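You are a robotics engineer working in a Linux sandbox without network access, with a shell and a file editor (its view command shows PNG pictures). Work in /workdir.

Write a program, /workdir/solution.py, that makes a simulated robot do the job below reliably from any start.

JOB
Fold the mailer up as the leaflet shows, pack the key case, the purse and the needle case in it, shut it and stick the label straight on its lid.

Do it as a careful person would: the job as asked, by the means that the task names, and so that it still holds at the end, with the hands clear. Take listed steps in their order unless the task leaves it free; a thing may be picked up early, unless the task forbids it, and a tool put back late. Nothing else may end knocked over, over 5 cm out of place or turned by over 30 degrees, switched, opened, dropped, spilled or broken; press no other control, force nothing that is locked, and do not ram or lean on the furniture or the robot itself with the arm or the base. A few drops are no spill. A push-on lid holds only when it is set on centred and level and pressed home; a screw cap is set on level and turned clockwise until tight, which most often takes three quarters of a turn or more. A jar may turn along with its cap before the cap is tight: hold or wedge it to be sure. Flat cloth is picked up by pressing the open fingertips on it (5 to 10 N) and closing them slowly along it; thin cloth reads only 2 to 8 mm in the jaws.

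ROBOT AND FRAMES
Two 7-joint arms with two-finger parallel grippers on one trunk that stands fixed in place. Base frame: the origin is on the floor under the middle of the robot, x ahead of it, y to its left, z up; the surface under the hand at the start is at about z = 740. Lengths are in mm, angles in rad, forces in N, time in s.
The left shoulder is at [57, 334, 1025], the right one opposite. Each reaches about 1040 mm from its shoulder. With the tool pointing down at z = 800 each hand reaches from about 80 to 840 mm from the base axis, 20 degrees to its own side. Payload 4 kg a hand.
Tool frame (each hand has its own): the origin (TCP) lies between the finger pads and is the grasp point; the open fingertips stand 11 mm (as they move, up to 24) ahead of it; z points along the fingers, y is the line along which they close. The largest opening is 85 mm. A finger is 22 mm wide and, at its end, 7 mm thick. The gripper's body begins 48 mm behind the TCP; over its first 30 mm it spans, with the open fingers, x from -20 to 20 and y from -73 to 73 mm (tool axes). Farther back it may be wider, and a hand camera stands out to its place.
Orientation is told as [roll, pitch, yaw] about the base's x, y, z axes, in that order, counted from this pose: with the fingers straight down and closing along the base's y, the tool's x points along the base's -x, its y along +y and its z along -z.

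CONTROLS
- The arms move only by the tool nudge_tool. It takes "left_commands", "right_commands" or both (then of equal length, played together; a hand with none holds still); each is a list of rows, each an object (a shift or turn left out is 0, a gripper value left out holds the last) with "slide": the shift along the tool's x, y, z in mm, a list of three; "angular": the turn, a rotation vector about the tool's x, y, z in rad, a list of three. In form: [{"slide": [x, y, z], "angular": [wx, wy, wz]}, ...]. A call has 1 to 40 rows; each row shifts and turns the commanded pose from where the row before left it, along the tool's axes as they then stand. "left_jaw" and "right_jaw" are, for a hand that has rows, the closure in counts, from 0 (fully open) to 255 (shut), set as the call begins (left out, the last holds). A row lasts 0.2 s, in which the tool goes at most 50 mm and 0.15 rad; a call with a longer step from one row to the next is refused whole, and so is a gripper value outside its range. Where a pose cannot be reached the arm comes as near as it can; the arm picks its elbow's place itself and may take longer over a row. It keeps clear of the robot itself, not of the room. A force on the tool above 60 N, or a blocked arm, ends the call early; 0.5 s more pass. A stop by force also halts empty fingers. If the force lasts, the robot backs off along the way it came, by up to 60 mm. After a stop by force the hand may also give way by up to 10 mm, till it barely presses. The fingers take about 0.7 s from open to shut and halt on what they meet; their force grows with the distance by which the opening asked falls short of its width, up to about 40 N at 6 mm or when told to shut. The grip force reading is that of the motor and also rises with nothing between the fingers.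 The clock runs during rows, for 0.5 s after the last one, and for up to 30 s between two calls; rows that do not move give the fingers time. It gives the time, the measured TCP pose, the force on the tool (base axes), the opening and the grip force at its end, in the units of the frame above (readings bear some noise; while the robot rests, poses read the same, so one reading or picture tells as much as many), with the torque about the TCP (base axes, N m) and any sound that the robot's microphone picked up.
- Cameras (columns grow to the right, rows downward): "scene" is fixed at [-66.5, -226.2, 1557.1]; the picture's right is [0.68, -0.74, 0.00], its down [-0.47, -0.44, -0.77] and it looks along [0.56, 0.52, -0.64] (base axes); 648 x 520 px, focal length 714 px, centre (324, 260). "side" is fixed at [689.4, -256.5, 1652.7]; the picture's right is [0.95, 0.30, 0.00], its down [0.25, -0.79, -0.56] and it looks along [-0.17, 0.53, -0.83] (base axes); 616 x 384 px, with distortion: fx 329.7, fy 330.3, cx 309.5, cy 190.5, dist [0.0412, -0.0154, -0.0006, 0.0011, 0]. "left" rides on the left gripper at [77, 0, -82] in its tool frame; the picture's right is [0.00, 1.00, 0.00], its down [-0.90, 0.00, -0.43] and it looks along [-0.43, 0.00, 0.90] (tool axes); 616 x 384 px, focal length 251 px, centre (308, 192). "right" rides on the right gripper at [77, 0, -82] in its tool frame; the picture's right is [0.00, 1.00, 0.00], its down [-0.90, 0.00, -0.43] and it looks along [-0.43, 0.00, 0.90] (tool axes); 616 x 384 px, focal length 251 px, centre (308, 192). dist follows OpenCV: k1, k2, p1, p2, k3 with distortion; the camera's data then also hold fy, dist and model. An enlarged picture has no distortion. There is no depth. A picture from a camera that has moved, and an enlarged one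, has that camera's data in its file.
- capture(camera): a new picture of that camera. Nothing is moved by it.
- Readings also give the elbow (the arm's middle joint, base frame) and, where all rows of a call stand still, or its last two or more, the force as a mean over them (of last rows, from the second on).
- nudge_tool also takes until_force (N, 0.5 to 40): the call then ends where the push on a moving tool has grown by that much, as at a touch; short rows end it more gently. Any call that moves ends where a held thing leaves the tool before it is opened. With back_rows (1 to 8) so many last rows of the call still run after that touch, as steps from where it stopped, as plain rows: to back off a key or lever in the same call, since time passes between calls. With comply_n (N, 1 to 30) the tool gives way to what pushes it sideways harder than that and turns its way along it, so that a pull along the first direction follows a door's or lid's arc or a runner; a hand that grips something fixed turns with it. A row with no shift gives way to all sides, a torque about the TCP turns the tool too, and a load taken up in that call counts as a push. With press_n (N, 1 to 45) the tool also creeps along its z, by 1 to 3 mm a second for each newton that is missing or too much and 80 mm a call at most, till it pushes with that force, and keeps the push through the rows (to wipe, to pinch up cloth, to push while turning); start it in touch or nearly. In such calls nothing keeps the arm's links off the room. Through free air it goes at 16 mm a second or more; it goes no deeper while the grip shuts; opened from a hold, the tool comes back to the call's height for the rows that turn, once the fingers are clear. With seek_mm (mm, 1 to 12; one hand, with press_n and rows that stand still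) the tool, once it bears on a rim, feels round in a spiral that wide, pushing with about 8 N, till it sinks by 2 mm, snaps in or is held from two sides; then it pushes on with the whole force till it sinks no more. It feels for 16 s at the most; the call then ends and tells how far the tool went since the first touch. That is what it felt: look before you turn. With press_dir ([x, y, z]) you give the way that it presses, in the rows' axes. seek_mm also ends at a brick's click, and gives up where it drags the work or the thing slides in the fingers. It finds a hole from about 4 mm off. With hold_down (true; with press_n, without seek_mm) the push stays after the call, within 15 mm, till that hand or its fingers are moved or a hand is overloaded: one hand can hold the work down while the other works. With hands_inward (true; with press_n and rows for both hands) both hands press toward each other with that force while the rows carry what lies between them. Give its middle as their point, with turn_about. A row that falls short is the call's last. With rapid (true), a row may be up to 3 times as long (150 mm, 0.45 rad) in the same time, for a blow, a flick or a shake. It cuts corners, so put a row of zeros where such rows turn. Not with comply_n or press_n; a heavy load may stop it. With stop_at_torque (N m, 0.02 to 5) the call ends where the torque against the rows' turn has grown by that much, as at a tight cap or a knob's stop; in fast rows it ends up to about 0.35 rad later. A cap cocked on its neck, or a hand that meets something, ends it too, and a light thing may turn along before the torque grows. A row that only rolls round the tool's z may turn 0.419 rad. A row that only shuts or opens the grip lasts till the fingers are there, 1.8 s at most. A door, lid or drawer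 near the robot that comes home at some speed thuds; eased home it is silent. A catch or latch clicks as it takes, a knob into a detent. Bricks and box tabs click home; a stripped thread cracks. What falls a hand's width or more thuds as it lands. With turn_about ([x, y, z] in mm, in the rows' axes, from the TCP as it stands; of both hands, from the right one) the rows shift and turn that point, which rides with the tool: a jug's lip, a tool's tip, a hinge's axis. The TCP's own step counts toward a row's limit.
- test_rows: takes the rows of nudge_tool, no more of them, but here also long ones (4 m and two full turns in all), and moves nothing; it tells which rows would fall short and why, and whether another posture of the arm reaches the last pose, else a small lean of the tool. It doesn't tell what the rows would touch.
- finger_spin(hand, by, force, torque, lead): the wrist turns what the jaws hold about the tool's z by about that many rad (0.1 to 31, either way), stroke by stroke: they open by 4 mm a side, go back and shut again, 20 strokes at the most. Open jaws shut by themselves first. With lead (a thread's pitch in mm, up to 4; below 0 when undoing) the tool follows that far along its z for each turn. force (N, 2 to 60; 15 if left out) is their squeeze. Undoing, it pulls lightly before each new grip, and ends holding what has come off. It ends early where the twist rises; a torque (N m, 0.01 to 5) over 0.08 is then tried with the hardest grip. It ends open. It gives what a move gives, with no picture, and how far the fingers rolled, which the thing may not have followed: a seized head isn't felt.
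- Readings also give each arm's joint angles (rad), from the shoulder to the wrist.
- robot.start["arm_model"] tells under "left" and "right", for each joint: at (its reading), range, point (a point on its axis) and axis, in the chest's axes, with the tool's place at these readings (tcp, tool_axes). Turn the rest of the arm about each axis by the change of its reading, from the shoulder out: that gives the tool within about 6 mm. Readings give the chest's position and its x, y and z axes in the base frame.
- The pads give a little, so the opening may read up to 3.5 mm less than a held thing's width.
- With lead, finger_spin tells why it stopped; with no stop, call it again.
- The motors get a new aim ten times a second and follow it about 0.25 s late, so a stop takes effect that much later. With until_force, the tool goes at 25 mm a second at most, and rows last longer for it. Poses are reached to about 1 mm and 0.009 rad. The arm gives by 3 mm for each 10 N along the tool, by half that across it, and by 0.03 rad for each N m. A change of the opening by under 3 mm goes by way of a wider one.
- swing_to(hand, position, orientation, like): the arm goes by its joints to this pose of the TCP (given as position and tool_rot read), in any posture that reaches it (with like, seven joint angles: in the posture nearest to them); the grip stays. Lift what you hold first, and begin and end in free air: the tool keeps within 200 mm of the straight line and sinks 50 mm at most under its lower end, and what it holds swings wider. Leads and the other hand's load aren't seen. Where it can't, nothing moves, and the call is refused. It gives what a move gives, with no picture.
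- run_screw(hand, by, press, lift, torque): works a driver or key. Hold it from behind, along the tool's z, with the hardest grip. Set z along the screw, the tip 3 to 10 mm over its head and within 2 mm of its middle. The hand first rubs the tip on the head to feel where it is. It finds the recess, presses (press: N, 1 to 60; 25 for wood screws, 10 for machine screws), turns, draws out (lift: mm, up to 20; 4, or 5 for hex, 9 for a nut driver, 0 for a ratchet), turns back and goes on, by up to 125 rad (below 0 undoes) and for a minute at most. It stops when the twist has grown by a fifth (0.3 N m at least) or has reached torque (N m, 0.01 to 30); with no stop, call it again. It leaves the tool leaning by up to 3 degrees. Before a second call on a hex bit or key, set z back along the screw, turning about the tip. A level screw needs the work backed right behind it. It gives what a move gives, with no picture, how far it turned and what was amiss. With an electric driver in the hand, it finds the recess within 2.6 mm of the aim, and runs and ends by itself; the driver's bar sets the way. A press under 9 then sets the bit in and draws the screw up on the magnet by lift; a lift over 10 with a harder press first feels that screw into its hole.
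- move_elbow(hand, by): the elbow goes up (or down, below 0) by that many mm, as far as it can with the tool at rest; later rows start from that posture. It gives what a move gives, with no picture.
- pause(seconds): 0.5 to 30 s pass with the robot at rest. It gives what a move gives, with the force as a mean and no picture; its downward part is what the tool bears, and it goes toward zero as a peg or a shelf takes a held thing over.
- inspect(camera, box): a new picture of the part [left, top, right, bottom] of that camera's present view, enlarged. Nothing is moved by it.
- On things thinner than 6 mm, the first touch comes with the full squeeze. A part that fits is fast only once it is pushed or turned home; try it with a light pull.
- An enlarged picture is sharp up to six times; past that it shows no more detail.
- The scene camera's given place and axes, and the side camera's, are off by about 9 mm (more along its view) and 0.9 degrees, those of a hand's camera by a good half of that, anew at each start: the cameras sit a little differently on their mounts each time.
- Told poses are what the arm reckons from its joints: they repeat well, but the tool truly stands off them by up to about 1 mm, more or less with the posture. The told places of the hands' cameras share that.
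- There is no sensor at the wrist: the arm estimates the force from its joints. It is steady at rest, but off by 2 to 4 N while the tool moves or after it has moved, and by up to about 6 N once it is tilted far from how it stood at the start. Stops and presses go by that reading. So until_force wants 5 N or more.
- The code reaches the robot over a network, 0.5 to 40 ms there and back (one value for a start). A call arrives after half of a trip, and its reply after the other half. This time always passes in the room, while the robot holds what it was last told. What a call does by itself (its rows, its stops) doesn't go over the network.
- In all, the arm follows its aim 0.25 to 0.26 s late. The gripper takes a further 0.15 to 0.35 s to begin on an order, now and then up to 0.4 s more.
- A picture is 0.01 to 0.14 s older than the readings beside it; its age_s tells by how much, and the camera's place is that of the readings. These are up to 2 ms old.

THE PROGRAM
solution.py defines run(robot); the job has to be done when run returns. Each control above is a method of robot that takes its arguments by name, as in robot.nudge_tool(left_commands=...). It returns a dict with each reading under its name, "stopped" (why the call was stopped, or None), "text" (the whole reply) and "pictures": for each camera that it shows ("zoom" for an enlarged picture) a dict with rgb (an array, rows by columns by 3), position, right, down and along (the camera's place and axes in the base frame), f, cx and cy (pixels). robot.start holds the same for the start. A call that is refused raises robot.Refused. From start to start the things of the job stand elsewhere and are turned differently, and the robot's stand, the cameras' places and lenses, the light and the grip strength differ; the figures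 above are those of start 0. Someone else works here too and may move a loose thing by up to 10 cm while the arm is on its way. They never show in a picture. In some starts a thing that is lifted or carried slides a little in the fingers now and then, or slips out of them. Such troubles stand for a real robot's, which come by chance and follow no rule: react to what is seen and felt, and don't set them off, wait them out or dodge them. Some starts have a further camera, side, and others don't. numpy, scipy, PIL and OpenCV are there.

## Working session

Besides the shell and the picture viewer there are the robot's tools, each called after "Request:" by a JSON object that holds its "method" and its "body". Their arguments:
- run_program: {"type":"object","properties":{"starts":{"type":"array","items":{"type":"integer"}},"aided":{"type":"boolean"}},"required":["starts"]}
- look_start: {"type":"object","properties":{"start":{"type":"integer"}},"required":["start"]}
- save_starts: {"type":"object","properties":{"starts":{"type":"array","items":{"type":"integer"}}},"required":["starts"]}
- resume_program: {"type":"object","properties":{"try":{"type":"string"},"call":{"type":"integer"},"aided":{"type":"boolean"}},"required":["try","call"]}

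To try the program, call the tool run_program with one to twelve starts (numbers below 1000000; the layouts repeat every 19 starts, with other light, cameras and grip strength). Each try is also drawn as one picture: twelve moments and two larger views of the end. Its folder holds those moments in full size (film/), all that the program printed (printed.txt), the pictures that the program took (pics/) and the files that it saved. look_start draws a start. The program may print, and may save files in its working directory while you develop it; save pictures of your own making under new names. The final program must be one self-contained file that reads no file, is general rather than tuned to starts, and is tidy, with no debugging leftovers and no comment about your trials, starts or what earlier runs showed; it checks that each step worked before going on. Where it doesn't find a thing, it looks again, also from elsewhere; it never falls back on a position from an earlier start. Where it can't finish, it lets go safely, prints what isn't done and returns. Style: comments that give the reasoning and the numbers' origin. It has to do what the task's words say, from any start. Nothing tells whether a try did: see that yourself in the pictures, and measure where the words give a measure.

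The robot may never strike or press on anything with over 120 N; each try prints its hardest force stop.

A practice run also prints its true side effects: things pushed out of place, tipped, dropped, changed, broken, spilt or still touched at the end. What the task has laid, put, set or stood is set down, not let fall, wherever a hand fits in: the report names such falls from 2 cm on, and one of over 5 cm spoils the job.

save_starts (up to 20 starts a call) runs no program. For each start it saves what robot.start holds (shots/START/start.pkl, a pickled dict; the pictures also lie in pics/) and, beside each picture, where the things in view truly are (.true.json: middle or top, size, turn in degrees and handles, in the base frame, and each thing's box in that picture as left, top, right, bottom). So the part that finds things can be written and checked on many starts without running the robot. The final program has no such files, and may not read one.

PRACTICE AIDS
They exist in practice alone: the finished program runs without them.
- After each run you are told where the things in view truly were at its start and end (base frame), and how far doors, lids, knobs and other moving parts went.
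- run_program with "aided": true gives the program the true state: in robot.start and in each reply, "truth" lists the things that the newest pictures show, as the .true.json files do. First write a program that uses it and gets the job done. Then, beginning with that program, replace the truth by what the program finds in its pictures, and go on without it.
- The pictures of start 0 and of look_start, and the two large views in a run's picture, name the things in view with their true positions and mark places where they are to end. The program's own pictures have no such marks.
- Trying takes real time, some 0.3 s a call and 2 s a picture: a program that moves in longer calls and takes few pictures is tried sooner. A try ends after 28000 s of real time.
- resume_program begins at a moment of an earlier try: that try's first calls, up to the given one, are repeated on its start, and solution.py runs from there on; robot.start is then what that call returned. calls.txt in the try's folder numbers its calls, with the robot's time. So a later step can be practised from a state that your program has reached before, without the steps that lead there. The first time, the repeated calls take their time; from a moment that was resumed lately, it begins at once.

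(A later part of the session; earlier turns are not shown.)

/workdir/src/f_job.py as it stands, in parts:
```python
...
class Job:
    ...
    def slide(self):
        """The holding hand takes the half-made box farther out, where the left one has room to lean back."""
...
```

```bash
cd /workdir && cat dev/tail.py dev/build.sh dev/tr.py tmp/extra.py; ls runs | tail -12
```

```text
# =========================================================================== development harness
import pickle, time, traceback, base64
np.set_printoptions(precision=1, suppress=True, linewidth=200)
TRUE = {n: 'mailer ' + {'front': 'front wall', 'back': 'back wall', 'flap': 'tuck flap'}.get(n, n.replace('outer', 'outer wall').replace('inner', 'inner wall').replace('top', 'wall top').replace('wing', 'lid wing')) for n in PANELS if n != 'bottom'}
LIM = np.array([3.05, 2.2, 3.05, 2.53, 3.05, 2.03, 3.05])
LOG = open('log.txt', 'w', buffering=1)
def log(*a): print(*a, file=LOG)
short = lambda n: ''.join(w[0] for w in n.split()) if ' ' in n else n


class Spy:
    def __init__(s, robot, n=0):
        s._r, s.start, s.Refused, s.n, s.T, s.new, s.t, s.trace = robot, robot.start, robot.Refused, n, {}, {}, 0, []
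        s.take(robot.start)

    def take(s, r):
        t = r.get('truth') or []
        s.new = {x['name']: x for x in (t['things'] if isinstance(t, dict) else t)}
        s.T.update(s.new)

    def __getattr__(s, name):
        def call(**k):
            s.n += 1
            try: r = getattr(s._r, name)(**k)
            except s.Refused as e:
                log('  #%d REFUSED %s' % (s.n, str(e)[:300])); raise
            if name in ('capture', 'inspect'): s.take(r)
            s.t = r.get('t', s.t)
            if name != 'capture' and 'left_position' in r:
                s.trace.append((s.n, name, {a: b for a, b in r.items() if a not in ('pictures', 'truth')}, {a: b for a, b in k.items() if 'commands' not in a}))
                for h in HANDS:
                    q = np.array(r[h + '_joint angles'])
                    if (h + '_commands' in k) and ((LIM - np.abs(q)).min() < 0.02 or q[3] < 0.05): log('  #%d limit %s %s' % (s.n, h, np.round(q, 2).tolist()))
                if r['stopped'] and 'as much as was asked' not in r['stopped']: log('  #%d STOP %s' % (s.n, r['stopped'][:110]))
                for l in r['text'].split('\n'):
                    if 'short by' in l or re.search('click|thud|crack|sound', l): log('  #%d %s' % (s.n, l[:200]))
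            return r
        return call


def true_mailer(T):
    P, Q = [], []
    for n, (par, pt, way, _) in PANELS.items():
        if par == 'bottom' and TRUE[n] in T: P.append(pt); Q.append(T[TRUE[n]]['pivot'][:2])
    if 'mailer' in T: P.append((0, 0)); Q.append(T['mailer']['centre'][:2])
    if len(P) < 2: return None
    P, Q = np.array(P, float), np.array(Q); p, q = P - P.mean(0), Q - Q.mean(0)
    a = np.degrees(np.arctan2((p[:, 0] * q[:, 1] - p[:, 1] * q[:, 0]).sum(), (p * q).sum()))
    if 'mailer' in T and len(P) < 4: a = T['mailer']['yaw']
    m = Mailer(*(Q.mean(0) - turn_z(a)[:2, :2] @ P.mean(0)), a)
    m.angles = {n: T[k]['now'] for n, k in TRUE.items() if k in T}
    return m


class Dev(Job):
    FALLBACK = True

    def __init__(s, robot):
        super().__init__(robot); s.spy = robot; s.records = []; s.tag = ''

    def view(s, hand):
        v = super().view(hand); m = s.mailer
        s.records.append(dict(n=s.spy.n, hand=hand, tag=s.tag, w=s.arms.width(hand), mount=v.camera.mount.copy(), table=v.camera.table, truth=s.spy.new,
                              belief=m and (*m.centre[:2], m.yaw, dict(m.angles)), poses={h: s.arms.pose(h) for h in HANDS}, widths={h: s.arms.width(h) for h in HANDS}))
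        return v

    def report(s, what, names=(), fallback=True):
        m, t = s.mailer, true_mailer(s.spy.new)
        s.records[-1].update(what=what, after=(*m.centre[:2], m.yaw, dict(m.angles)))
        if t is None:
            return log('#%d t%.0f %s %s' % (s.spy.n, s.spy.t, s.tag, what[0]), m.centre[:2], '%.1f' % m.yaw, *['%s=%.0f' % (short(n), m.angles[n]) for n in names])
        d = t.local(m.centre)[:2]; dy = wrap(m.yaw - t.yaw)
        off = {n: m.angles[n] - a for n, a in t.angles.items()}
        bad = np.hypot(*d) > 3.5 or abs(dy) > 2 or any(abs(off.get(n, 0)) > 8 for n in names)
        log('#%d t%.0f %s %s at %s %.0f err %s %.1f' % (s.spy.n, s.spy.t, s.tag, what[0], t.centre[:2].round().astype(int), t.yaw, d, dy),
            *['%s=%.0f(%.0f)' % (short(n), m.angles[n], t.angles.get(n, np.nan)) for n in names], '|',
            *['%s %.0f(%.0f)' % (short(n), m.angles[n], t.angles[n]) for n, o in off.items() if abs(o) > 6 and n not in names],
            *(['tilt', s.spy.new['mailer']['tilt']] if s.spy.new.get('mailer', {}).get('tilt') else []), '<<< BAD' if bad else '')
        if bad and s.FALLBACK and fallback:
            m.centre, m.yaw = t.centre, t.yaw; m.angles.update(t.angles)

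    def look(s, *a, **k):
        super().look(*a, **k); s.report(('look', a, k), [n for n in k if n in PANELS])

    def measure(s, hand, name, *a, **k):
        super().measure(hand, name, *a, **k); s.report(('measure', (hand, name, *a), k), [name] + [n for n in k if n in PANELS]); return s.mailer.angles[name]

    def find_blank_again(s):
        super().find_blank_again(); s.report(('blank',))

    def things(s, what, names):
        for n in names:
            p, t = s.label if n == 'label' else s.items[n], s.spy.new.get(n)
            if t: log('#%d t%.0f %s %s true %s %s tilt %s err %s %.0f' % (s.spy.n, s.spy.t, what, n, t['centre'], t['yaw'], t['tilt'], p.centre[:2] - t['centre'][:2], wrap(p.yaw - t['yaw'], 180)))

    def survey(s):
        super().survey(); s.spy.new = s.spy.T; s.report(('survey',)); s.things('survey', [*ITEMS, 'label'])
        log('edge', s.room.edge, 'mounts', *[c.mount for c in s.cameras.values()])

    def drag(s, path):
        log('drag to', path[-1].centre[:2], '%.0f' % path[-1].yaw, 'B', s.packing.centre[:2], 'C', s.shutting.centre[:2]); super().drag(path)

    def pick(s, name):
        super().pick(name); s.things('picked w%.1f' % s.arms.width('left'), [name])

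    def find_label_again(s):
        super().find_label_again(); s.things('again', ['label'])

    def pack(s, name, *a):
        super().pack(name, *a); t = s.spy.new.get(name)
        if t: log('packed', name, s.mailer.local(vec(*t['centre'])), 'yaw', wrap(t['yaw'] - s.mailer.yaw, 180), 'tilt', t['tilt'])

    def stick(s, *a):
        s.things('peeled', ['label']); log('askew', a)
        try: super().stick(*a)
        finally:
            t, m = s.spy.new.get('label'), true_mailer(s.spy.new)
            if t and m: log('label on lid', m.local(vec(*t['centre'])), 'yaw %.1f' % wrap(t['yaw'] - m.yaw), 'tilt', t['tilt'], t['foot_top_z'])

    def state(s):
        d = {k: v for k, v in vars(s).items() if k not in ('arms', 'spy', 'records')}
        flat = lambda o: ('@', type(o).__name__, {k: flat(v) for k, v in vars(o).items()}) if type(o).__name__ in ('Camera', 'Mailer', 'Place', 'Room') else {k: flat(v) for k, v in o.items()} if isinstance(o, dict) else o
        return dict(job=flat(d), aim=s.arms.aim, n=s.spy.n)

    def restore(s, state):
        def build(o):
            if isinstance(o, tuple) and len(o) == 3 and isinstance(o[0], str) and o[0] == '@':
                x = object.__new__(globals()[o[1]]); vars(x).update({k: build(v) for k, v in o[2].items()}); return x
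            return {k: build(v) for k, v in o.items()} if isinstance(o, dict) else o
        vars(s).update(build(state['job'])); s.arms.aim = state['aim']; s.spy.n = state['n']


def _tagged(name):
    def f(s, *a, **k):
        was, s.tag = s.tag, name + ''.join('_' + x for x in a if isinstance(x, str)).replace(' ', '_')
        try: return getattr(Job, name)(s, *a, **k)
        finally: s.tag = was
    return f
for _n in ('ear', 'side_wall', 'raise_lid', 'peel'): setattr(Dev, _n, _tagged(_n))


def dev_run(robot, until=None, state=None, first=None, extra=None, cls=None):
    import zlib
    spy = Spy(robot); job = (cls or Dev)(spy); t0 = time.time()
    steps = job.steps(); names = [f.__name__ for _, f in steps]
    if state: job.restore(pickle.loads(zlib.decompress(base64.b64decode(state))))
    try:
        for (_, step), name in list(zip(steps, names))[names.index(first) if first else 0:]:
            if name == until: break
            job.tag = name
            open('state_%s.txt' % name, 'wb').write(base64.b64encode(zlib.compress(pickle.dumps(job.state()))))
            log('== %s #%d t%.0f real %.0f' % (name, spy.n, spy.t, time.time() - t0))
            step()
        if extra: extra(job)
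        print('OK t%.0f real %.0f' % (spy.t, time.time() - t0)); log('OK t%.0f real %.0f' % (spy.t, time.time() - t0))
    except (Failed, robot.Refused) as e:
        print('FAILED in', job.tag, e); log('FAILED #%d t%.0f' % (spy.n, spy.t), job.tag, e, [l.split(', in ')[1].split()[0] + ':' + re.search(r'line (\d+)', l)[1] for l in traceback.format_tb(e.__traceback__) if ', in ' in l][1:])
        for c in ('scene', *HANDS): spy.capture(camera=c)
        log({short(n): spy.T[k]['now'] for n, k in TRUE.items() if k in spy.T})
        job.withdraw()
    except Exception:
        log(traceback.format_exc()); print(traceback.format_exc()[-400:])
    finally:
        pickle.dump(job.records, open('records.pkl', 'wb')); pickle.dump(spy.trace, open('trace.pkl', 'wb'))
#!/bin/bash
# build.sh final | build.sh 'dev_run arguments' [state file]   (extra code on tmp/extra.py if EXTRA=1)
cd /workdir
if [ "$1" = final ]; then cat src/*.py > solution.py; else
cat src/*.py dev/tail.py > solution.py
[ -n "$EXTRA" ] && cat tmp/extra.py >> solution.py
if [ -n "$2" ]; then echo "STATE='$(cat $2)'" >> solution.py; else echo "STATE=None" >> solution.py; fi
printf "\ndef run(robot):\n    dev_run(robot, state=STATE, $1)\n" >> solution.py; fi
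python -m py_compile solution.py && wc -l solution.py
import pickle,sys,numpy as np
# tr.py run_dir from to [hands] [j]
np.set_printoptions(precision=1,suppress=True,linewidth=220)
t=pickle.load(open(sys.argv[1]+'/trace.pkl','rb')); a,b=int(sys.argv[2]),int(sys.argv[3]); hs=[h for h in ('left','right') if h[0] in (sys.argv[4] if len(sys.argv)>4 else 'lr')]
for n,name,r,k in t:
    if a<=n<=b:
        s='#%d t%.1f %s %s'%(n,r['t'],name[:5],{x:(np.round(y,2).tolist() if isinstance(y,list) else y) for x,y in k.items() if x not in('press_dir','like','position','orientation')})
        for h in hs: s+=' | %s p%s r%s F%s T%s w%.1f'%(h[0],np.array(r[h+'_position']),np.degrees(r[h+'_tool_rot']),np.array(r[h+'_contact_force']),np.round(r[h+'_wrist_torque'],2).tolist(),r[h+'_grip_width'])+(' q%s'%np.round(r[h+'_joint angles'],2).tolist() if len(sys.argv)>5 else '')
        print(s, (r['stopped'] or '')[:40])


class V(Dev):
    def A(s, side, tag):
        T = {}; names = [TRUE[f'{side} {n}'] for n in ('outer', 'top', 'inner')]
        for c in (OTHER[side], 'scene', side, 'side'):
            if c not in s.spy.start['pictures'] and c == 'side': continue
            s.spy.capture(camera=c); T.update(s.spy.new)
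            if all(n in T for n in names): break
        o, t, i = (T[n]['now'] if n in T else (90.4 if n == names[0] else np.nan) for n in names)
        tab = 98.2 - 69.1 * sind(o - 90) - 6.8 * sind(o + t - 90) - 70.9 * sind(270 - o - t - i)
        m = true_mailer(T) or s.mailer
        log('   %-8s t%.0f o%.1f%s t%.1f i%.1f tab %.1f' % (tag, s.spy.t, o, '' if names[0] in T else '?', t, i, tab), 'hand', m.into(s.arms.pose(side)), 'F', s.arms.force(side) @ turn_z(m.yaw), 'w%.1f g%.0f' % (s.arms.width(side), s.arms.reading[side + '_grasp_force']), 'belief', m.local(s.mailer.centre)[:2], 'click' if s.arms.heard else '')

    def lock(self, side):
        arms, s = self.arms, SIDE[side]
        fold, seat = vec(s * 94, 0, 74), np.r_[s * 94, 5, 20, leaning(0, 30)]
        arms.heard.clear()
        first = int(self.label.centre[0] // 4 + (s > 0)) % 2
        self.A(side, 'rolled')
        for attempt in range(4):
            clamp = (first + attempt) % 2
            log('  lock', side, 'clamp' if clamp else 'bias')
            self.go(side, [seat], 12, speed=30, spin_rate=15, loaded=True)
            arms.press(side, 6); self.A(side, 'p6')
            if clamp:
                self.go(side, [self.where(side)], 6.5, wait=4, loaded=True)
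            else:
                self.go(side, [swung(self.where(side), fold, (0, -s * 8, 0)) + vec(s * 2.5, 0, 0, 0, 0, 0)], spin_rate=7, wait=1, loaded=True)
            self.A(side, 'aimed')
            arms.press(side, 45, wait=8); self.A(side, 'p45')
            arms.press(side, 45, wait=4, jaws={side: 19}); self.A(side, 'loose')
            if not arms.heard:
                arms.press(side, 45, wait=20); self.A(side, 'dwell')
            if arms.heard: break
            self.go(side, [raised(self.where(side), 30)], 12, speed=40); self.A(side, 'eased')
        self.go(side, [swung(raised(self.where(side), 14), fold, (0, 0 if clamp else s * 5, 0))], 24, speed=40)
        self.go(side, [raised(seat, 100)], speed=120); self.A(side, 'done')
        if not any('click' in sound for sound in arms.heard):
            raise Failed(f'the {side} wall did not lock')
064_start17
064_start7
064_start8
064_start9
065_start0
065_start10
065_start12
065_start14
065_start16
065_start17
065_start3
065_start7
```

```bash
cd /workdir
for s in 17 16 7; do echo == $s; grep -v '^   ' runs/065_start$s/log.txt | sed -n 1,40p | cut -c1-170; done
```

```text
== 17
== survey #0 t0 real 0
#10 t12 survey survey at [446 377] -64 err [ 0.8 -1.1] 0.3 | 
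#10 t12 survey key case true [597.0, 661.0, 748.0] 165.0 tilt 0 err [-5. -5.] -3
#10 t12 survey purse true [318.0, 679.0, 749.0] -95.0 tilt 0 err [-2. -3.] -1
#10 t12 survey needle case true [421.0, 746.0, 748.0] 82.0 tilt 0 err [-1. -6.] 0
#10 t12 survey label true [606.0, 61.0, 815.0] -65.0 tilt 0 err [-2. -1.] -1
edge 252.0 mounts [ 3.8 -3.4 -5.6 -0.3  0.2 -0.5] [ 2.8 -2.3 -2.1  0.4 -0.1 -0.7]
== make_room #10 t12 real 25
#13 t18 make_room blank at [446 377] -64 err [ 0.6 -1.9] 0.1 | 
drag to [435. 345.] -106 B [495. 255.] C [600. 290.]
#22 t34 make_room blank at [457 349] -87 err [ 3.2 -1.3] 0.7 | 
drag to [435. 345.] -106 B [495. 255.] C [600. 290.]
#31 t49 make_room blank at [453 346] -96 err [ 1.7 -1.6] -0.4 | 
drag to [435. 345.] -106 B [495. 255.] C [600. 290.]
#40 t64 make_room blank at [449 346] -100 err [ 1.5 -1. ] -0.3 | 
drag to [435. 345.] -106 B [495. 255.] C [600. 290.]
#49 t79 make_room blank at [448 346] -100 err [ 0.8 -0.9] -0.5 | 
drag to [435. 345.] -106 B [495. 255.] C [600. 290.]
#58 t93 make_room blank at [446 346] -102 err [ 1.6 -1.3] 0.3 | 
drag to [435. 345.] -106 B [495. 255.] C [600. 290.]
#67 t107 make_room blank at [445 346] -102 err [ 1.3 -1.1] -0.0 | 
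drag to [435. 345.] -106 B [495. 255.] C [600. 290.]
#76 t122 make_room blank at [445 346] -102 err [ 1.2 -1.2] -0.1 | 
drag to [435. 345.] -106 B [495. 255.] C [600. 290.]
#85 t136 make_room blank at [445 346] -102 err [ 1.3 -1.1] -0.1 | 
drag to [435. 345.] -106 B [495. 255.] C [600. 290.]
#94 t150 make_room blank at [445 346] -102 err [ 1.2 -1.1] -0.1 | 
drag to [435. 345.] -106 B [495. 255.] C [600. 290.]
#103 t164 make_room blank at [445 346] -102 err [ 1.1 -1.3] -0.2 | 
drag to [435. 345.] -106 B [495. 255.] C [600. 290.]
#112 t177 make_room blank at [444 346] -102 err [ 1.4 -0.9] -0.3 | 
== front_wall #112 t177 real 320
#118 t188 front_wall look at [447 349] -102 err [ 2.3 -2.3] -0.2 | 
#125 t201 front_wall measure at [452 350] -102 err [ 2.7 -2.8] -0.1 front=10(10) | <<< BAD
#132 t220 front_wall measure at [453 351] -102 err [ 0.2 -1.2] -0.0 front=83(84) lfe=-3(-1) rfe=-2(-1) | 
== back_wall #134 t224 real 404
#140 t233 raise_lid look at [452 351] -102 err [ 2.2 -0.7] 0.1 | 
#148 t246 raise_lid measure at [452 352] -102 err [ 0.5 -2.4] -0.1 flap=14(16) | 
  #154 right hand out of reach, approached as far as the arm can: row 4 (row 4: the arm would meet the other arm; short by 14.0 mm and 0.0 rad)
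FAILED #154 t261 back_wall a move was stopped: out of reach ['back_wall:1297', 'f:1733', 'raise_lid:1283', 'let_go:1026', 'go:990', 'both:993', 'go:199']
== 16
== survey #0 t0 real 0
#10 t11 survey survey at [610 221] -86 err [-0.1 -0.9] -0.1 | 
#10 t11 survey key case true [655.0, 575.0, 748.0] 21.0 tilt 0 err [-3. -7.] -1
#10 t11 survey purse true [731.0, 476.0, 749.0] 156.0 tilt 0 err [-7. -4.] -2
#10 t11 survey needle case true [458.0, 526.0, 748.0] 121.0 tilt 0 err [ -2. -10.] -3
#10 t11 survey label true [769.0, -1.0, 815.0] -91.0 tilt 0 err [-1. -3.] 1
edge 240.0 mounts [ 3.1 -4.3 -9.6 -0.5 -0.2 -0.4] [ 1.4 -4.6 10.1 -0.2 -0.2  0.4]
== make_room #10 t11 real 23
#13 t17 make_room blank at [610 221] -86 err [-0.5 -0.8] -0.1 | 
#20 t28 picked w47.7 key case true [655.0, 575.0, 748.0] 21.0 tilt 0 err [-1.  1.] -1
#28 t38 make_room blank at [610 221] -86 err [-0.8 -0.7] -0.0 | 
#35 t52 picked w40.0 needle case true [458.0, 526.0, 748.0] 121.0 tilt 0 err [0.  2.5] -1
#43 t64 make_room blank at [610 221] -86 err [-0.5 -0.8] -0.0 | 
drag to [465. 231.] -106 B [520. 205.] C [600. 235.]
#52 t82 make_room blank at [505 225] -95 err [-0.8 -1. ] 0.1 | 
drag to [465. 231.] -106 B [520. 205.] C [600. 235.]
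#61 t97 make_room blank at [484 228] -99 err [-1.1 -1.2] -0.1 | 
drag to [465. 231.] -106 B [520. 205.] C [600. 235.]
#70 t110 make_room blank at [480 229] -100 err [-0.4 -1.4] -0.1 | 
drag to [465. 231.] -106 B [520. 205.] C [600. 235.]
#79 t124 make_room blank at [478 229] -101 err [-0.6 -1.2] 0.0 | 
drag to [465. 231.] -106 B [520. 205.] C [600. 235.]
#88 t138 make_room blank at [477 229] -101 err [-0.3 -1.2] -0.2 | 
drag to [465. 231.] -106 B [520. 205.] C [600. 235.]
#97 t153 make_room blank at [475 230] -102 err [-0.7 -1.3] -0.1 | 
drag to [465. 231.] -106 B [520. 205.] C [600. 235.]
#106 t166 make_room blank at [474 229] -103 err [-1.1 -1.2] 0.1 | 
drag to [465. 231.] -106 B [520. 205.] C [600. 235.]
#115 t180 make_room blank at [474 230] -102 err [-0.6 -1.3] 0.0 | 
== front_wall #115 t180 real 314
#121 t191 front_wall look at [475 231] -102 err [-1.4 -1.4] -0.6 | 
#128 t205 front_wall measure at [480 233] -103 err [ 0.3 -0.7] -0.3 front=13(10) | 
#135 t224 front_wall measure at [480 233] -103 err [0.3 0. ] -0.1 front=84(84) lfe=-6(-6) rfe=-6(-6) | 
== back_wall #137 t227 real 401
#143 t236 raise_lid look at [481 234] -103 err [-0.8  0.9] 0.1 | 
  #149 limit left [0.22, 1.43, -0.01, 0.04, 0.01, 1.58, 0.01]
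  #149 left hand out of reach, approached as far as the arm can: row 5 (row 5: joint 4 at its end (1 is at the shoulder); short by 9.0 mm and 0.0 rad)
FAILED #149 t248 back_wall a move was stopped: out of reach ['back_wall:1297', 'f:1733', 'raise_lid:1275', 'prise:1229', 'go:990', 'both:993', 'go:199']
{'front': 84.3, 'back': -0.1, 'lid': 0.1, 'flap': 15.9, 'lo': -0.0, 'lt': 0.5, 'li': 0.0, 'lfe': -6.0, 'lbe': 0.1, 'lw': 0.3, 'ro': -0.0, 'rt': 0.3, 'ri': -0.0, 'rfe': -6
  #154 limit left [0.22, 1.35, 0.2, 0.03, -0.2, 1.66, 0.01]
== 7
== survey #0 t0 real 0
#10 t11 survey survey at [446 264] 30 err [ 0.4 -0. ] 0.1 | 
#10 t11 survey key case true [495.0, 624.0, 748.0] -154.0 tilt 0 err [ 1. -4.] 0
#10 t11 survey purse true [650.0, 711.0, 749.0] 152.0 tilt 0 err [-6. -3.] -2
#10 t11 survey needle case true [645.0, 597.0, 748.0] -52.0 tilt 0 err [-1. -9.] -10
#10 t11 survey label true [583.0, -4.0, 815.0] -73.0 tilt 0 err [1. 0.] 1
edge 304.0 mounts [ 0.4 -4.2  1.2  0.4 -0.   0.6] [-2.3  5.3 11.  -0.  -0.8  0.4]
== make_room #10 t11 real 20
#13 t16 make_room blank at [446 264] 30 err [-0.6  1.7] -0.1 | 
#20 t28 picked w47.7 key case true [495.0, 624.0, 748.0] -154.0 tilt 0 err [-1.5  2.5] 0
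#28 t39 make_room blank at [446 264] 30 err [-0.5  1.8] -0.1 | 
drag to [413.4 269.1] -29 B [510. 235.] C [600. 235.]
#37 t57 make_room blank at [453 256] 10 err [-1.   1.3] 0.2 | 
drag to [412. 287.] -53 B [510. 235.] C [600. 235.]
#46 t74 make_room blank at [468 266] -11 err [-1.3  1.5] -0.2 | 
drag to [408.1 301.1] -75 B [510. 235.] C [600. 235.]
#55 t92 make_room blank at [501 281] -26 err [-1.4  1.5] -0.3 | 
#62 t104 picked w39.9 needle case true [645.0, 597.0, 748.0] -52.0 tilt 0 err [2.5 2. ] 2
#70 t115 make_room blank at [501 281] -26 err [-1.2  1.1] 0.0 | 
drag to [423.1 326.7] -89 B [510. 235.] C [600. 235.]
#79 t135 make_room blank at [447 304] -62 err [-2.   0.7] 0.4 | 
drag to [447. 333.] -98 B [510. 235.] C [600. 235.]
#88 t153 make_room blank at [460 320] -80 err [-1.8 -0.2] -0.4 | 
drag to [447. 333.] -98 B [510. 235.] C [600. 235.]
#97 t169 make_room blank at [456 326] -91 err [-1.7 -0.8] -0.4 | 
drag to [447. 333.] -98 B [510. 235.] C [600. 235.]
#106 t182 make_room blank at [453 329] -94 err [-2.2 -0. ] -0.6 | 
== front_wall #106 t182 real 351
#112 t192 front_wall look at [455 332] -94 err [-2.5 -0.8] 0.1 | 
#119 t205 front_wall measure at [461 334] -95 err [-2.6 -1.7] -0.1 front=8(9) | 
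#126 t224 front_wall measure at [461 334] -95 err [-2.3 -1. ] 0.0 front=83(84) lfe=-2(-1) rfe=-2(-1) | 
== back_wall #128 t227 real 434
#134 t237 raise_lid look at [460 335] -95 err [-1.1  0.6] 0.1 | 
#142 t250 raise_lid measure at [460 335] -95 err [-2.7  0.8] -0.2 flap=15(15) | 
  #148 right hand out of reach, approached as far as the arm can: row 4 (row 4: the arm would meet the other arm; short by 28.0 mm and 0.0 rad)
FAILED #148 t265 back_wall a move was stopped: out of reach ['back_wall:1297', 'f:1733', 'raise_lid:1283', 'let_go:1026', 'go:990', 'both:993', 'go:199']
{'front': 83.3, 'back': -0.1, 'lid': 0.0, 'flap': 89.0, 'lo': 0.0, 'lt': -0.0, 'li': -0.0, 'lfe': -0.6, 'lbe': 0.3, 'lw': 0.7, 'ro': -0.0, 'rt': 0.2, 'ri': 0.0, 'rfe': -0
  #155 right hand out of reach, approached as far as the arm can: row 9 (row 9: the arm would meet the other arm; short by 14.0 mm and 0.0 rad)
```

```bash
cd /workdir && python dev/tr.py runs/065_start16 44 70 lr | cut -c1-260; echo; python dev/tr.py runs/065_start17 76 85 lr | cut -c1-260
```

```text
#44 t68.0 nudge {'left_jaw': 255, 'right_jaw': 255} | l p[586.7 360.3 893.7] r[  15.1    0.1 -180. ] F[-0.5 -0.3 -3. ] T[-0.12, 0.01, -0.03] w0.0 | r p[632.1  83.1 893.5] r[ -14.9    0.1 -179.9] F[ 0.1  1.4 -1.5] T[-0.29, 0.05, -0.04] w0.0 
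#45 t69.9 nudge {'left_jaw': 255, 'right_jaw': 255} | l p[586.6 359.5 776.2] r[  15.1    0.1 -180. ] F[ 0.1 -0.8 -2.8] T[-0.13, 0.04, 0.02] w0.0 | r p[632.5  83.1 775.4] r[ -14.9    0.1 -179.9] F[ 0.3 -0.6  0.9] T[-0.2, -0.02, 0.04] w0.0 
#46 t71.0 nudge {'left_jaw': 255, 'right_jaw': 255} | l p[587.2 360.1 766.4] r[ 15.2   0.3 180. ] F[-0.6 -0.1  6.9] T[-0.13, 0.2, 0.17] w0.0 | r p[632.1  83.9 766.4] r[ -15.1    0.2 -179.8] F[0.  0.2 6.5] T[-0.39, 0.25, 0.15] w0.0 
#47 t75.2 nudge {} | l p[492.8 369.5 766.4] r[ 15.    0.7 180. ] F[ 3.5 -0.1  8. ] T[0.1, -0.05, -0.07] w0.0 | r p[444.3  92.3 766.3] r[-15.3   0.6 179.7] F[4.3 0.9 7.6] T[-0.4, 0.04, 0.15] w0.0 
#48 t77.7 nudge {} | l p[489.7 369.1 769.5] r[ 15.1   0.2 180. ] F[ 0.2  1.8 -2.2] T[-0.3, 0.0, -0.05] w0.0 | r p[440.1  92.4 769.2] r[ -15.    -0.1 -180. ] F[ 1.1  0.5 -0.4] T[-0.2, 0.18, 0.06] w0.0 
#49 t79.0 nudge {} | l p[488.3 369.4 894.1] r[  15.     0.2 -180. ] F[-0.6  0.4 -3.9] T[-0.28, -0.12, -0.2] w0.0 | r p[440.2  92.1 893.4] r[ -15.    -0.1 -180. ] F[ 0.2  1.  -0.3] T[-0.24, 0.06, 0.12] w0.0 
#50 t81.4 nudge {'left_jaw': 255} | l p[ 544.7  231.2 1032.2] r[   0.3   25.1 -179.6] F[ 0.4  1.9 -2. ] T[-0.23, -0.05, -0.09] w0.0 | r p[ 449.2  -59.5 1034.2] r[  0.   -0.3 180. ] F[ 0.3  0.8 -0.3] T[-0.39, 0.04, 0.01] w0.0 
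#51 t82.4 pause {'seconds': 0.5} | l p[ 544.8  231.2 1032.1] r[   0.3   25.1 -179.6] F[-1.   1.1 -1.5] T[-0.13, -0.21, -0.02] w0.0 | r p[ 449.2  -59.5 1034.1] r[  0.   -0.3 180. ] F[0.2 1.  0. ] T[-0.41, 0.04, 0.01] w0.0 
#53 t84.9 nudge {'left_jaw': 255, 'right_jaw': 255} | l p[490.5 366.4 894.1] r[  15.5    0.2 -179.9] F[-0.4  0.  -2. ] T[-0.14, -0.04, 0.02] w0.0 | r p[516.2  87.  893.1] r[ -14.7   -0.3 -179.9] F[ 1.2  0.5 -1.1] T[-0.11, 0.18, 0.02] w0.0 
#54 t86.8 nudge {'left_jaw': 255, 'right_jaw': 255} | l p[491.7 366.1 775.6] r[  15.3    0.2 -179.9] F[-0.3  2.3 -2.2] T[-0.53, -0.1, 0.07] w0.0 | r p[515.6  86.6 774.9] r[-14.9  -0.2 180. ] F[-0.1  1.9 -0.5] T[-0.52, 0.01, 0.07] w0.0 
#55 t88.0 nudge {'left_jaw': 255, 'right_jaw': 255} | l p[491.7 365.8 766.2] r[  15.3    0.3 -179.9] F[-3.2 -0.4  8.1] T[-0.13, -0.11, 0.13] w0.0 | r p[515.3  86.3 766.2] r[ -15.1   -0.1 -180. ] F[-2.8 -2.   8. ] T[-0.23, 0.01, 0.0] w0.0 
#56 t90.1 nudge {} | l p[482.2 370.4 766.2] r[ 15.3   0.8 180. ] F[ 2.4 -0.2  8.2] T[-0.16, -0.36, -0.05] w0.0 | r p[455.9  91.  766.5] r[-15.2   0.5 179.8] F[5.9 0.  7.3] T[-0.03, 0.2, 0.09] w0.0 
#57 t91.8 nudge {} | l p[478.  370.7 768.9] r[  15.3    0.2 -179.9] F[-1.6 -1.  -3.6] T[0.1, -0.25, -0.08] w0.0 | r p[451.   91.3 769.2] r[ -14.9   -0.2 -180. ] F[-0.3  0.5  0.2] T[-0.24, -0.23, -0.08] w0.0 
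#58 t93.3 nudge {} | l p[477.2 370.7 894.1] r[  15.2    0.2 -179.9] F[ 0.9 -0.3 -3.6] T[-0.09, 0.07, -0.15] w0.0 | r p[450.6  91.  893.5] r[ -14.9   -0.1 -180. ] F[-0.5 -0.5  0.8] T[-0.07, -0.07, -0.02] w0.0 
#59 t95.7 nudge {'left_jaw': 255} | l p[ 544.9  232.5 1032.4] r[   0.3   25.1 -179.7] F[-0.5 -0.2 -1.3] T[-0.04, -0.35, 0.01] w0.0 | r p[ 450.2  -59.9 1033.7] r[  -0.3    0.1 -179.8] F[1.4 0.5 0.5] T[-0.36, 0.2, 0.07] w0.0 
#60 t96.7 pause {'seconds': 0.5} | l p[ 544.9  232.3 1032.4] r[   0.3   25.  -179.7] F[-0.8 -0.1 -1.2] T[-0.06, -0.38, -0.03] w0.0 | r p[ 450.2  -59.9 1033.6] r[  -0.3    0.1 -179.8] F[1.2 0.4 0.5] T[-0.36, 0.16, 0.05] w0.0 
#62 t99.1 nudge {'left_jaw': 255, 'right_jaw': 255} | l p[474.8 369.8 893.4] r[ 15.1   0.1 179.8] F[ 0.3  0.  -3. ] T[-0.3, -0.03, -0.07] w0.0 | r p[492.6  89.3 892.8] r[-15.   -0.3 179.8] F[ 0.1 -1.4 -0.6] T[-0.03, 0.09, 0.03] w0.0 
#63 t101.0 nudge {'left_jaw': 255, 'right_jaw': 255} | l p[474.6 369.6 775.6] r[ 14.9   0.  179.8] F[ 1.   2.5 -1.9] T[-0.53, 0.15, -0.08] w0.0 | r p[492.1  89.8 774.7] r[-15.1   0.1 179.9] F[ 0.9  0.8 -0.3] T[-0.2, 0.11, 0.1] w0.0 
#64 t102.2 nudge {'left_jaw': 255, 'right_jaw': 255} | l p[475.  369.6 766.1] r[ 15.    0.1 179.8] F[-3.5  0.3  9.4] T[-0.31, -0.11, 0.07] w0.0 | r p[492.   90.5 766.1] r[-15.4   0.2 180. ] F[-1.8 -1.3  8.6] T[-0.2, 0.09, 0.18] w0.0 
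#65 t103.3 nudge {} | l p[475.3 370.  766.2] r[ 15.    0.1 179.6] F[-1.5 -0.1  8. ] T[-0.38, -0.08, 0.02] w0.0 | r p[462.6  91.1 766.5] r[-15.5   0.8 179.5] F[5.9 0.2 8.1] T[-0.27, 0.27, 0.07] w0.0 
#66 t105.0 nudge {} | l p[473.8 370.6 769.3] r[ 14.9   0.  179.8] F[-1.9 -0.3 -2.1] T[-0.06, -0.35, 0.09] w0.0 | r p[457.   91.4 769.4] r[-15.1   0.1 179.9] F[ 0.3  1.4 -1.8] T[-0.36, 0.04, 0.03] w0.0 
#67 t107.1 nudge {} | l p[474.2 370.2 892.9] r[ 15.    0.  179.8] F[-1.7  0.6 -1.3] T[-0.22, -0.31, 0.07] w0.0 | r p[457.   91.1 893.1] r[-15.1   0.1 179.9] F[ 0.2  1.  -0.1] T[-0.21, -0.07, 0.08] w0.0 
#68 t109.4 nudge {'left_jaw': 255} | l p[ 545.2  230.8 1030.8] r[  -0.1   25.1 -179.9] F[-1.2  0.4 -1.2] T[0.06, -0.38, -0.11] w0.0 | r p[ 450.1  -59.9 1033.3] r[ -0.3   0.  180. ] F[ 1.4 -1.5 -0.5] T[0.04, 0.07, 0.12] w0.0 
#69 t110.5 pause {'seconds': 0.5} | l p[ 545.1  230.7 1030.8] r[  -0.1   25.1 -179.9] F[-0.5  0.3 -1.8] T[0.06, -0.33, -0.06] w0.0 | r p[ 450.1  -59.9 1033.2] r[ -0.3   0.  180. ] F[ 1.2 -1.4 -0.7] T[-0.01, 0.06, 0.1] w0.0 

#77 t125.5 nudge {'left_jaw': 255, 'right_jaw': 255} | l p[439.8 485.  893.7] r[ 15.1   0.3 180. ] F[ 0.7 -2.1  2.1] T[0.06, 0.16, -0.3] w0.0 | r p[448.1 203.4 894.2] r[ -15.3    0.  -179.9] F[-2.6 -2.4 -0.6] T[0.41, -0.46, 0.01] w0.0 
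#78 t126.6 nudge {'left_jaw': 255, 'right_jaw': 255} | l p[440.  484.4 774.8] r[ 15.2   0.2 179.9] F[0.4 0.5 1.1] T[-0.1, -0.04, 0.04] w0.0 | r p[448.6 204.  777.1] r[ -15.3    0.  -179.9] F[-2.6 -1.1  1.4] T[0.01, -0.48, -0.04] w0.0 
#79 t127.8 nudge {'left_jaw': 255, 'right_jaw': 255} | l p[440.4 484.8 766.1] r[ 15.    0.1 179.9] F[-0.6 -0.6 12.4] T[-0.06, 0.22, -0.1] w0.0 | r p[447.8 203.2 766.4] r[ -15.4    0.  -179.9] F[-3.7 -2.9  6.3] T[0.18, -0.38, 0.09] w0.0 
#80 t128.7 nudge {} | l p[440.4 484.8 766.1] r[ 15.    0.1 179.9] F[-0.5 -1.2 12.8] T[-0.14, 0.2, -0.13] w0.0 | r p[434.6 203.7 766.6] r[-15.6   0.5 179.9] F[ 1.  -1.4  5.4] T[0.22, -0.4, -0.02] w0.0 
#81 t131.2 nudge {} | l p[440.4 484.9 769. ] r[ 14.9   0.  179.9] F[ 1.7 -0.6  0.5] T[-0.07, 0.07, -0.35] w0.0 | r p[430.  203.5 770.1] r[ -15.2    0.  -179.9] F[-2.5 -1.  -0.5] T[0.2, -0.44, 0.03] w0.0 
#82 t132.5 nudge {} | l p[440.4 484.9 893.6] r[ 14.7   0.1 179.9] F[ 0.8 -1.5  0.6] T[0.13, 0.17, -0.14] w0.0 | r p[430.  203.2 893.7] r[ -15.2    0.  -180. ] F[-3.1 -1.  -0.1] T[0.2, -0.54, -0.09] w0.0 
#83 t135.2 nudge {'left_jaw': 255} | l p[ 515.   345.4 1031.4] r[  0.   24.8 180. ] F[ 3.2 -0.9  0.3] T[-0.1, 0.27, 0.11] w0.0 | r p[ 449.8  -58.5 1034.5] r[  0.    0.  179.9] F[-2.  -0.7  0.7] T[0.14, -0.39, 0.07] w0.0 
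#84 t136.2 pause {'seconds': 0.5} | l p[ 514.5  345.8 1031.7] r[   0.    24.8 -180. ] F[ 2.7 -0.4  0.8] T[-0.12, 0.22, 0.1] w0.0 | r p[ 449.8  -58.6 1034.4] r[  0.    0.  179.9] F[-2.2 -1.   0.6] T[0.21, -0.43, 0.08] w0.0 
```

```bash
cd /workdir && grep -v '^   ' runs/065_start0/log.txt | cut -c1-170 | tail -12; python dev/tr.py runs/065_start0 46 58 lr j | cut -c1-400
```

```text
#20 t30 picked w52.0 purse true [629.0, 473.0, 749.0] 101.0 tilt 0 err [ 1.5 -1. ] 1
#28 t43 make_room blank at [414 255] -94 err [ 2.5 -0.4] 0.4 | 
drag to [447. 261.] -94 B [500. 235.] C [600. 235.]
#37 t57 make_room blank at [438 261] -94 err [ 1.9 -0.6] -0.2 | 
drag to [447. 261.] -94 B [500. 235.] C [600. 235.]
#46 t72 make_room blank at [445 262] -94 err [ 1.8 -1.1] -0.4 | 
== front_wall #46 t72 real 140
#52 t82 front_wall look at [446 264] -94 err [ 2.7 -0.6] 0.0 | 
  #53 limit left [0.04, 0.55, -0.11, 2.51, 0.57, 0.11, -0.63]
  #56 STOP stopped in row 10 (right hand): the force on the tool passed its limit at 60 N (the readings are from after th
FAILED #56 t93 front_wall a move was stopped: stopped in row 10 (right hand): the force on the tool passed its limit at 60 N (the readin ['front_wall:1245', 'prise:1228',
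{'front': 3.7, 'back': 0.1, 'lid': -0.1, 'flap': -0.0, 'lo': 0.3, 'lt': 0.0, 'li': 0.0, 'lfe': 0.1, 'lbe': 0.3, 'lw': 0.0, 'ro': 0.5, 'rt': 0.3, 'ri': -0.0, 'rfe': 0.0, '
#47 t74.9 nudge {'left_jaw': 255} | l p[332.  353.3 963.9] r[ -0.1  -0.1 175.8] F[-1.1 -0.3 -0.7] T[0.18, -0.31, 0.03] w0.0 q[-0.52, 0.04, -0.44, 2.11, 0.02, 0.99, 0.14] | r p[ 449.5  -59.2 1033.7] r[ -0.1   0.  180. ] F[-0.8  0.9  0. ] T[-0.14, 0.01, -0.02] w0.0 q[0.98, 0.44, 0.59, 1.4, -0.25, 1.38, -0.39] 
#48 t78.2 nudge {'right_jaw': 255} | l p[332.  353.3 963.9] r[ -0.1  -0.1 175.8] F[-0.2 -0.6  0.3] T[0.2, -0.09, -0.04] w0.0 q[-0.52, 0.04, -0.44, 2.11, 0.02, 0.99, 0.14] | r p[470.2 243.5 770.6] r[-39.9  -0.1 175.8] F[0.4 0.5 0.6] T[-0.3, 0.2, -0.18] w0.0 q[0.74, 0.99, -0.04, 1.49, -1.31, 0.44, 0.34] 
#49 t79.5 nudge {'press_n': 32, 'hold_down': True} | l p[331.6 353.1 964.1] r[ -0.1  -0.1 175.8] F[-0.8 -0.4  0.5] T[0.17, -0.21, 0.02] w0.0 q[-0.52, 0.04, -0.44, 2.11, 0.02, 0.99, 0.14] | r p[470.8 245.6 763.1] r[-40.7   0.2 175.8] F[-2.2 -7.5 21.8] T[-0.17, 0.35, 0.07] w0.0 q[0.71, 1.01, -0.08, 1.49, -1.35, 0.41, 0.42] 
#50 t81.4 nudge {} | l p[317.2 294.5 894.9] r[ -0.1   0.  175.9] F[-0.9  1.   0.4] T[-0.18, -0.19, 0.1] w0.0 q[-0.39, 0.18, -0.59, 2.28, 0.15, 0.72, -0.23] | r p[470.9 245.8 763. ] r[-41.    0.3 175.9] F[ -5.7 -12.2  31.5] T[-0.26, 0.42, -0.05] w0.0 q[0.7, 1.02, -0.09, 1.49, -1.36, 0.4, 0.43] 
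#51 t82.4 pause {'seconds': 0.5} | l p[317.1 294.5 894.8] r[ -0.1  -0.1 175.8] F[-1.4  1.5  0.5] T[-0.23, -0.24, 0.13] w0.0 q[-0.39, 0.18, -0.59, 2.28, 0.15, 0.72, -0.23] | r p[471.  245.8 763. ] r[-41.    0.3 175.9] F[ -5.4 -11.9  31.6] T[-0.32, 0.42, -0.08] w0.0 q[0.7, 1.02, -0.09, 1.49, -1.36, 0.4, 0.43] 
#53 t86.5 nudge {} | l p[300.  297.9 763.9] r[  0.   -0.1 175.4] F[0.4 1.5 1.8] T[0.02, -0.01, 0.11] w0.0 q[0.04, 0.55, -0.11, 2.51, 0.57, 0.11, -0.63] | r p[471.1 246.1 763. ] r[-41.    0.3 175.9] F[ -5.4 -10.5  31.4] T[-0.35, 0.29, 0.01] w0.0 q[0.7, 1.02, -0.09, 1.49, -1.36, 0.4, 0.43] 
#54 t88.0 nudge {} | l p[308.2 296.8 763.8] r[ -0.1  -0.9 175.3] F[-9.   1.6  5.4] T[-0.3, 0.05, -0.04] w0.0 q[0.0, 0.55, -0.16, 2.47, 0.56, 0.16, -0.61] | r p[471.8 246.4 763.2] r[-41.1   0.4 175.9] F[ -3.7 -10.   30.4] T[-0.19, 0.37, 0.07] w0.0 q[0.7, 1.02, -0.09, 1.49, -1.36, 0.4, 0.44] 
#55 t90.9 nudge {} | l p[311.1 297.8 773. ] r[ -0.2  -1.2 175.4] F[-8.4  3.5 -1.7] T[-0.08, 0.04, -0.22] w0.0 q[-0.05, 0.53, -0.22, 2.45, 0.53, 0.23, -0.59] | r p[474. 247. 763.] r[-41.3   0.6 175.8] F[-0.9 -7.3 30.5] T[-0.16, 0.31, 0.1] w0.0 q[0.7, 1.02, -0.09, 1.48, -1.37, 0.4, 0.44] 
#56 t93.4 nudge {} | l p[319.7 298.9 790.4] r[ -0.2  -1.8 175.3] F[-0.2  1.8 -1.4] T[-0.13, -0.21, -0.16] w0.0 q[-0.13, 0.49, -0.33, 2.4, 0.47, 0.34, -0.52] | r p[477.1 247.6 764.1] r[-41.7   0.6 175.5] F[1.3 0.2 3.1] T[-0.18, 0.23, 0.02] w0.0 q[0.69, 1.02, -0.11, 1.48, -1.38, 0.39, 0.46] stopped in row 10 (right hand): the forc
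```

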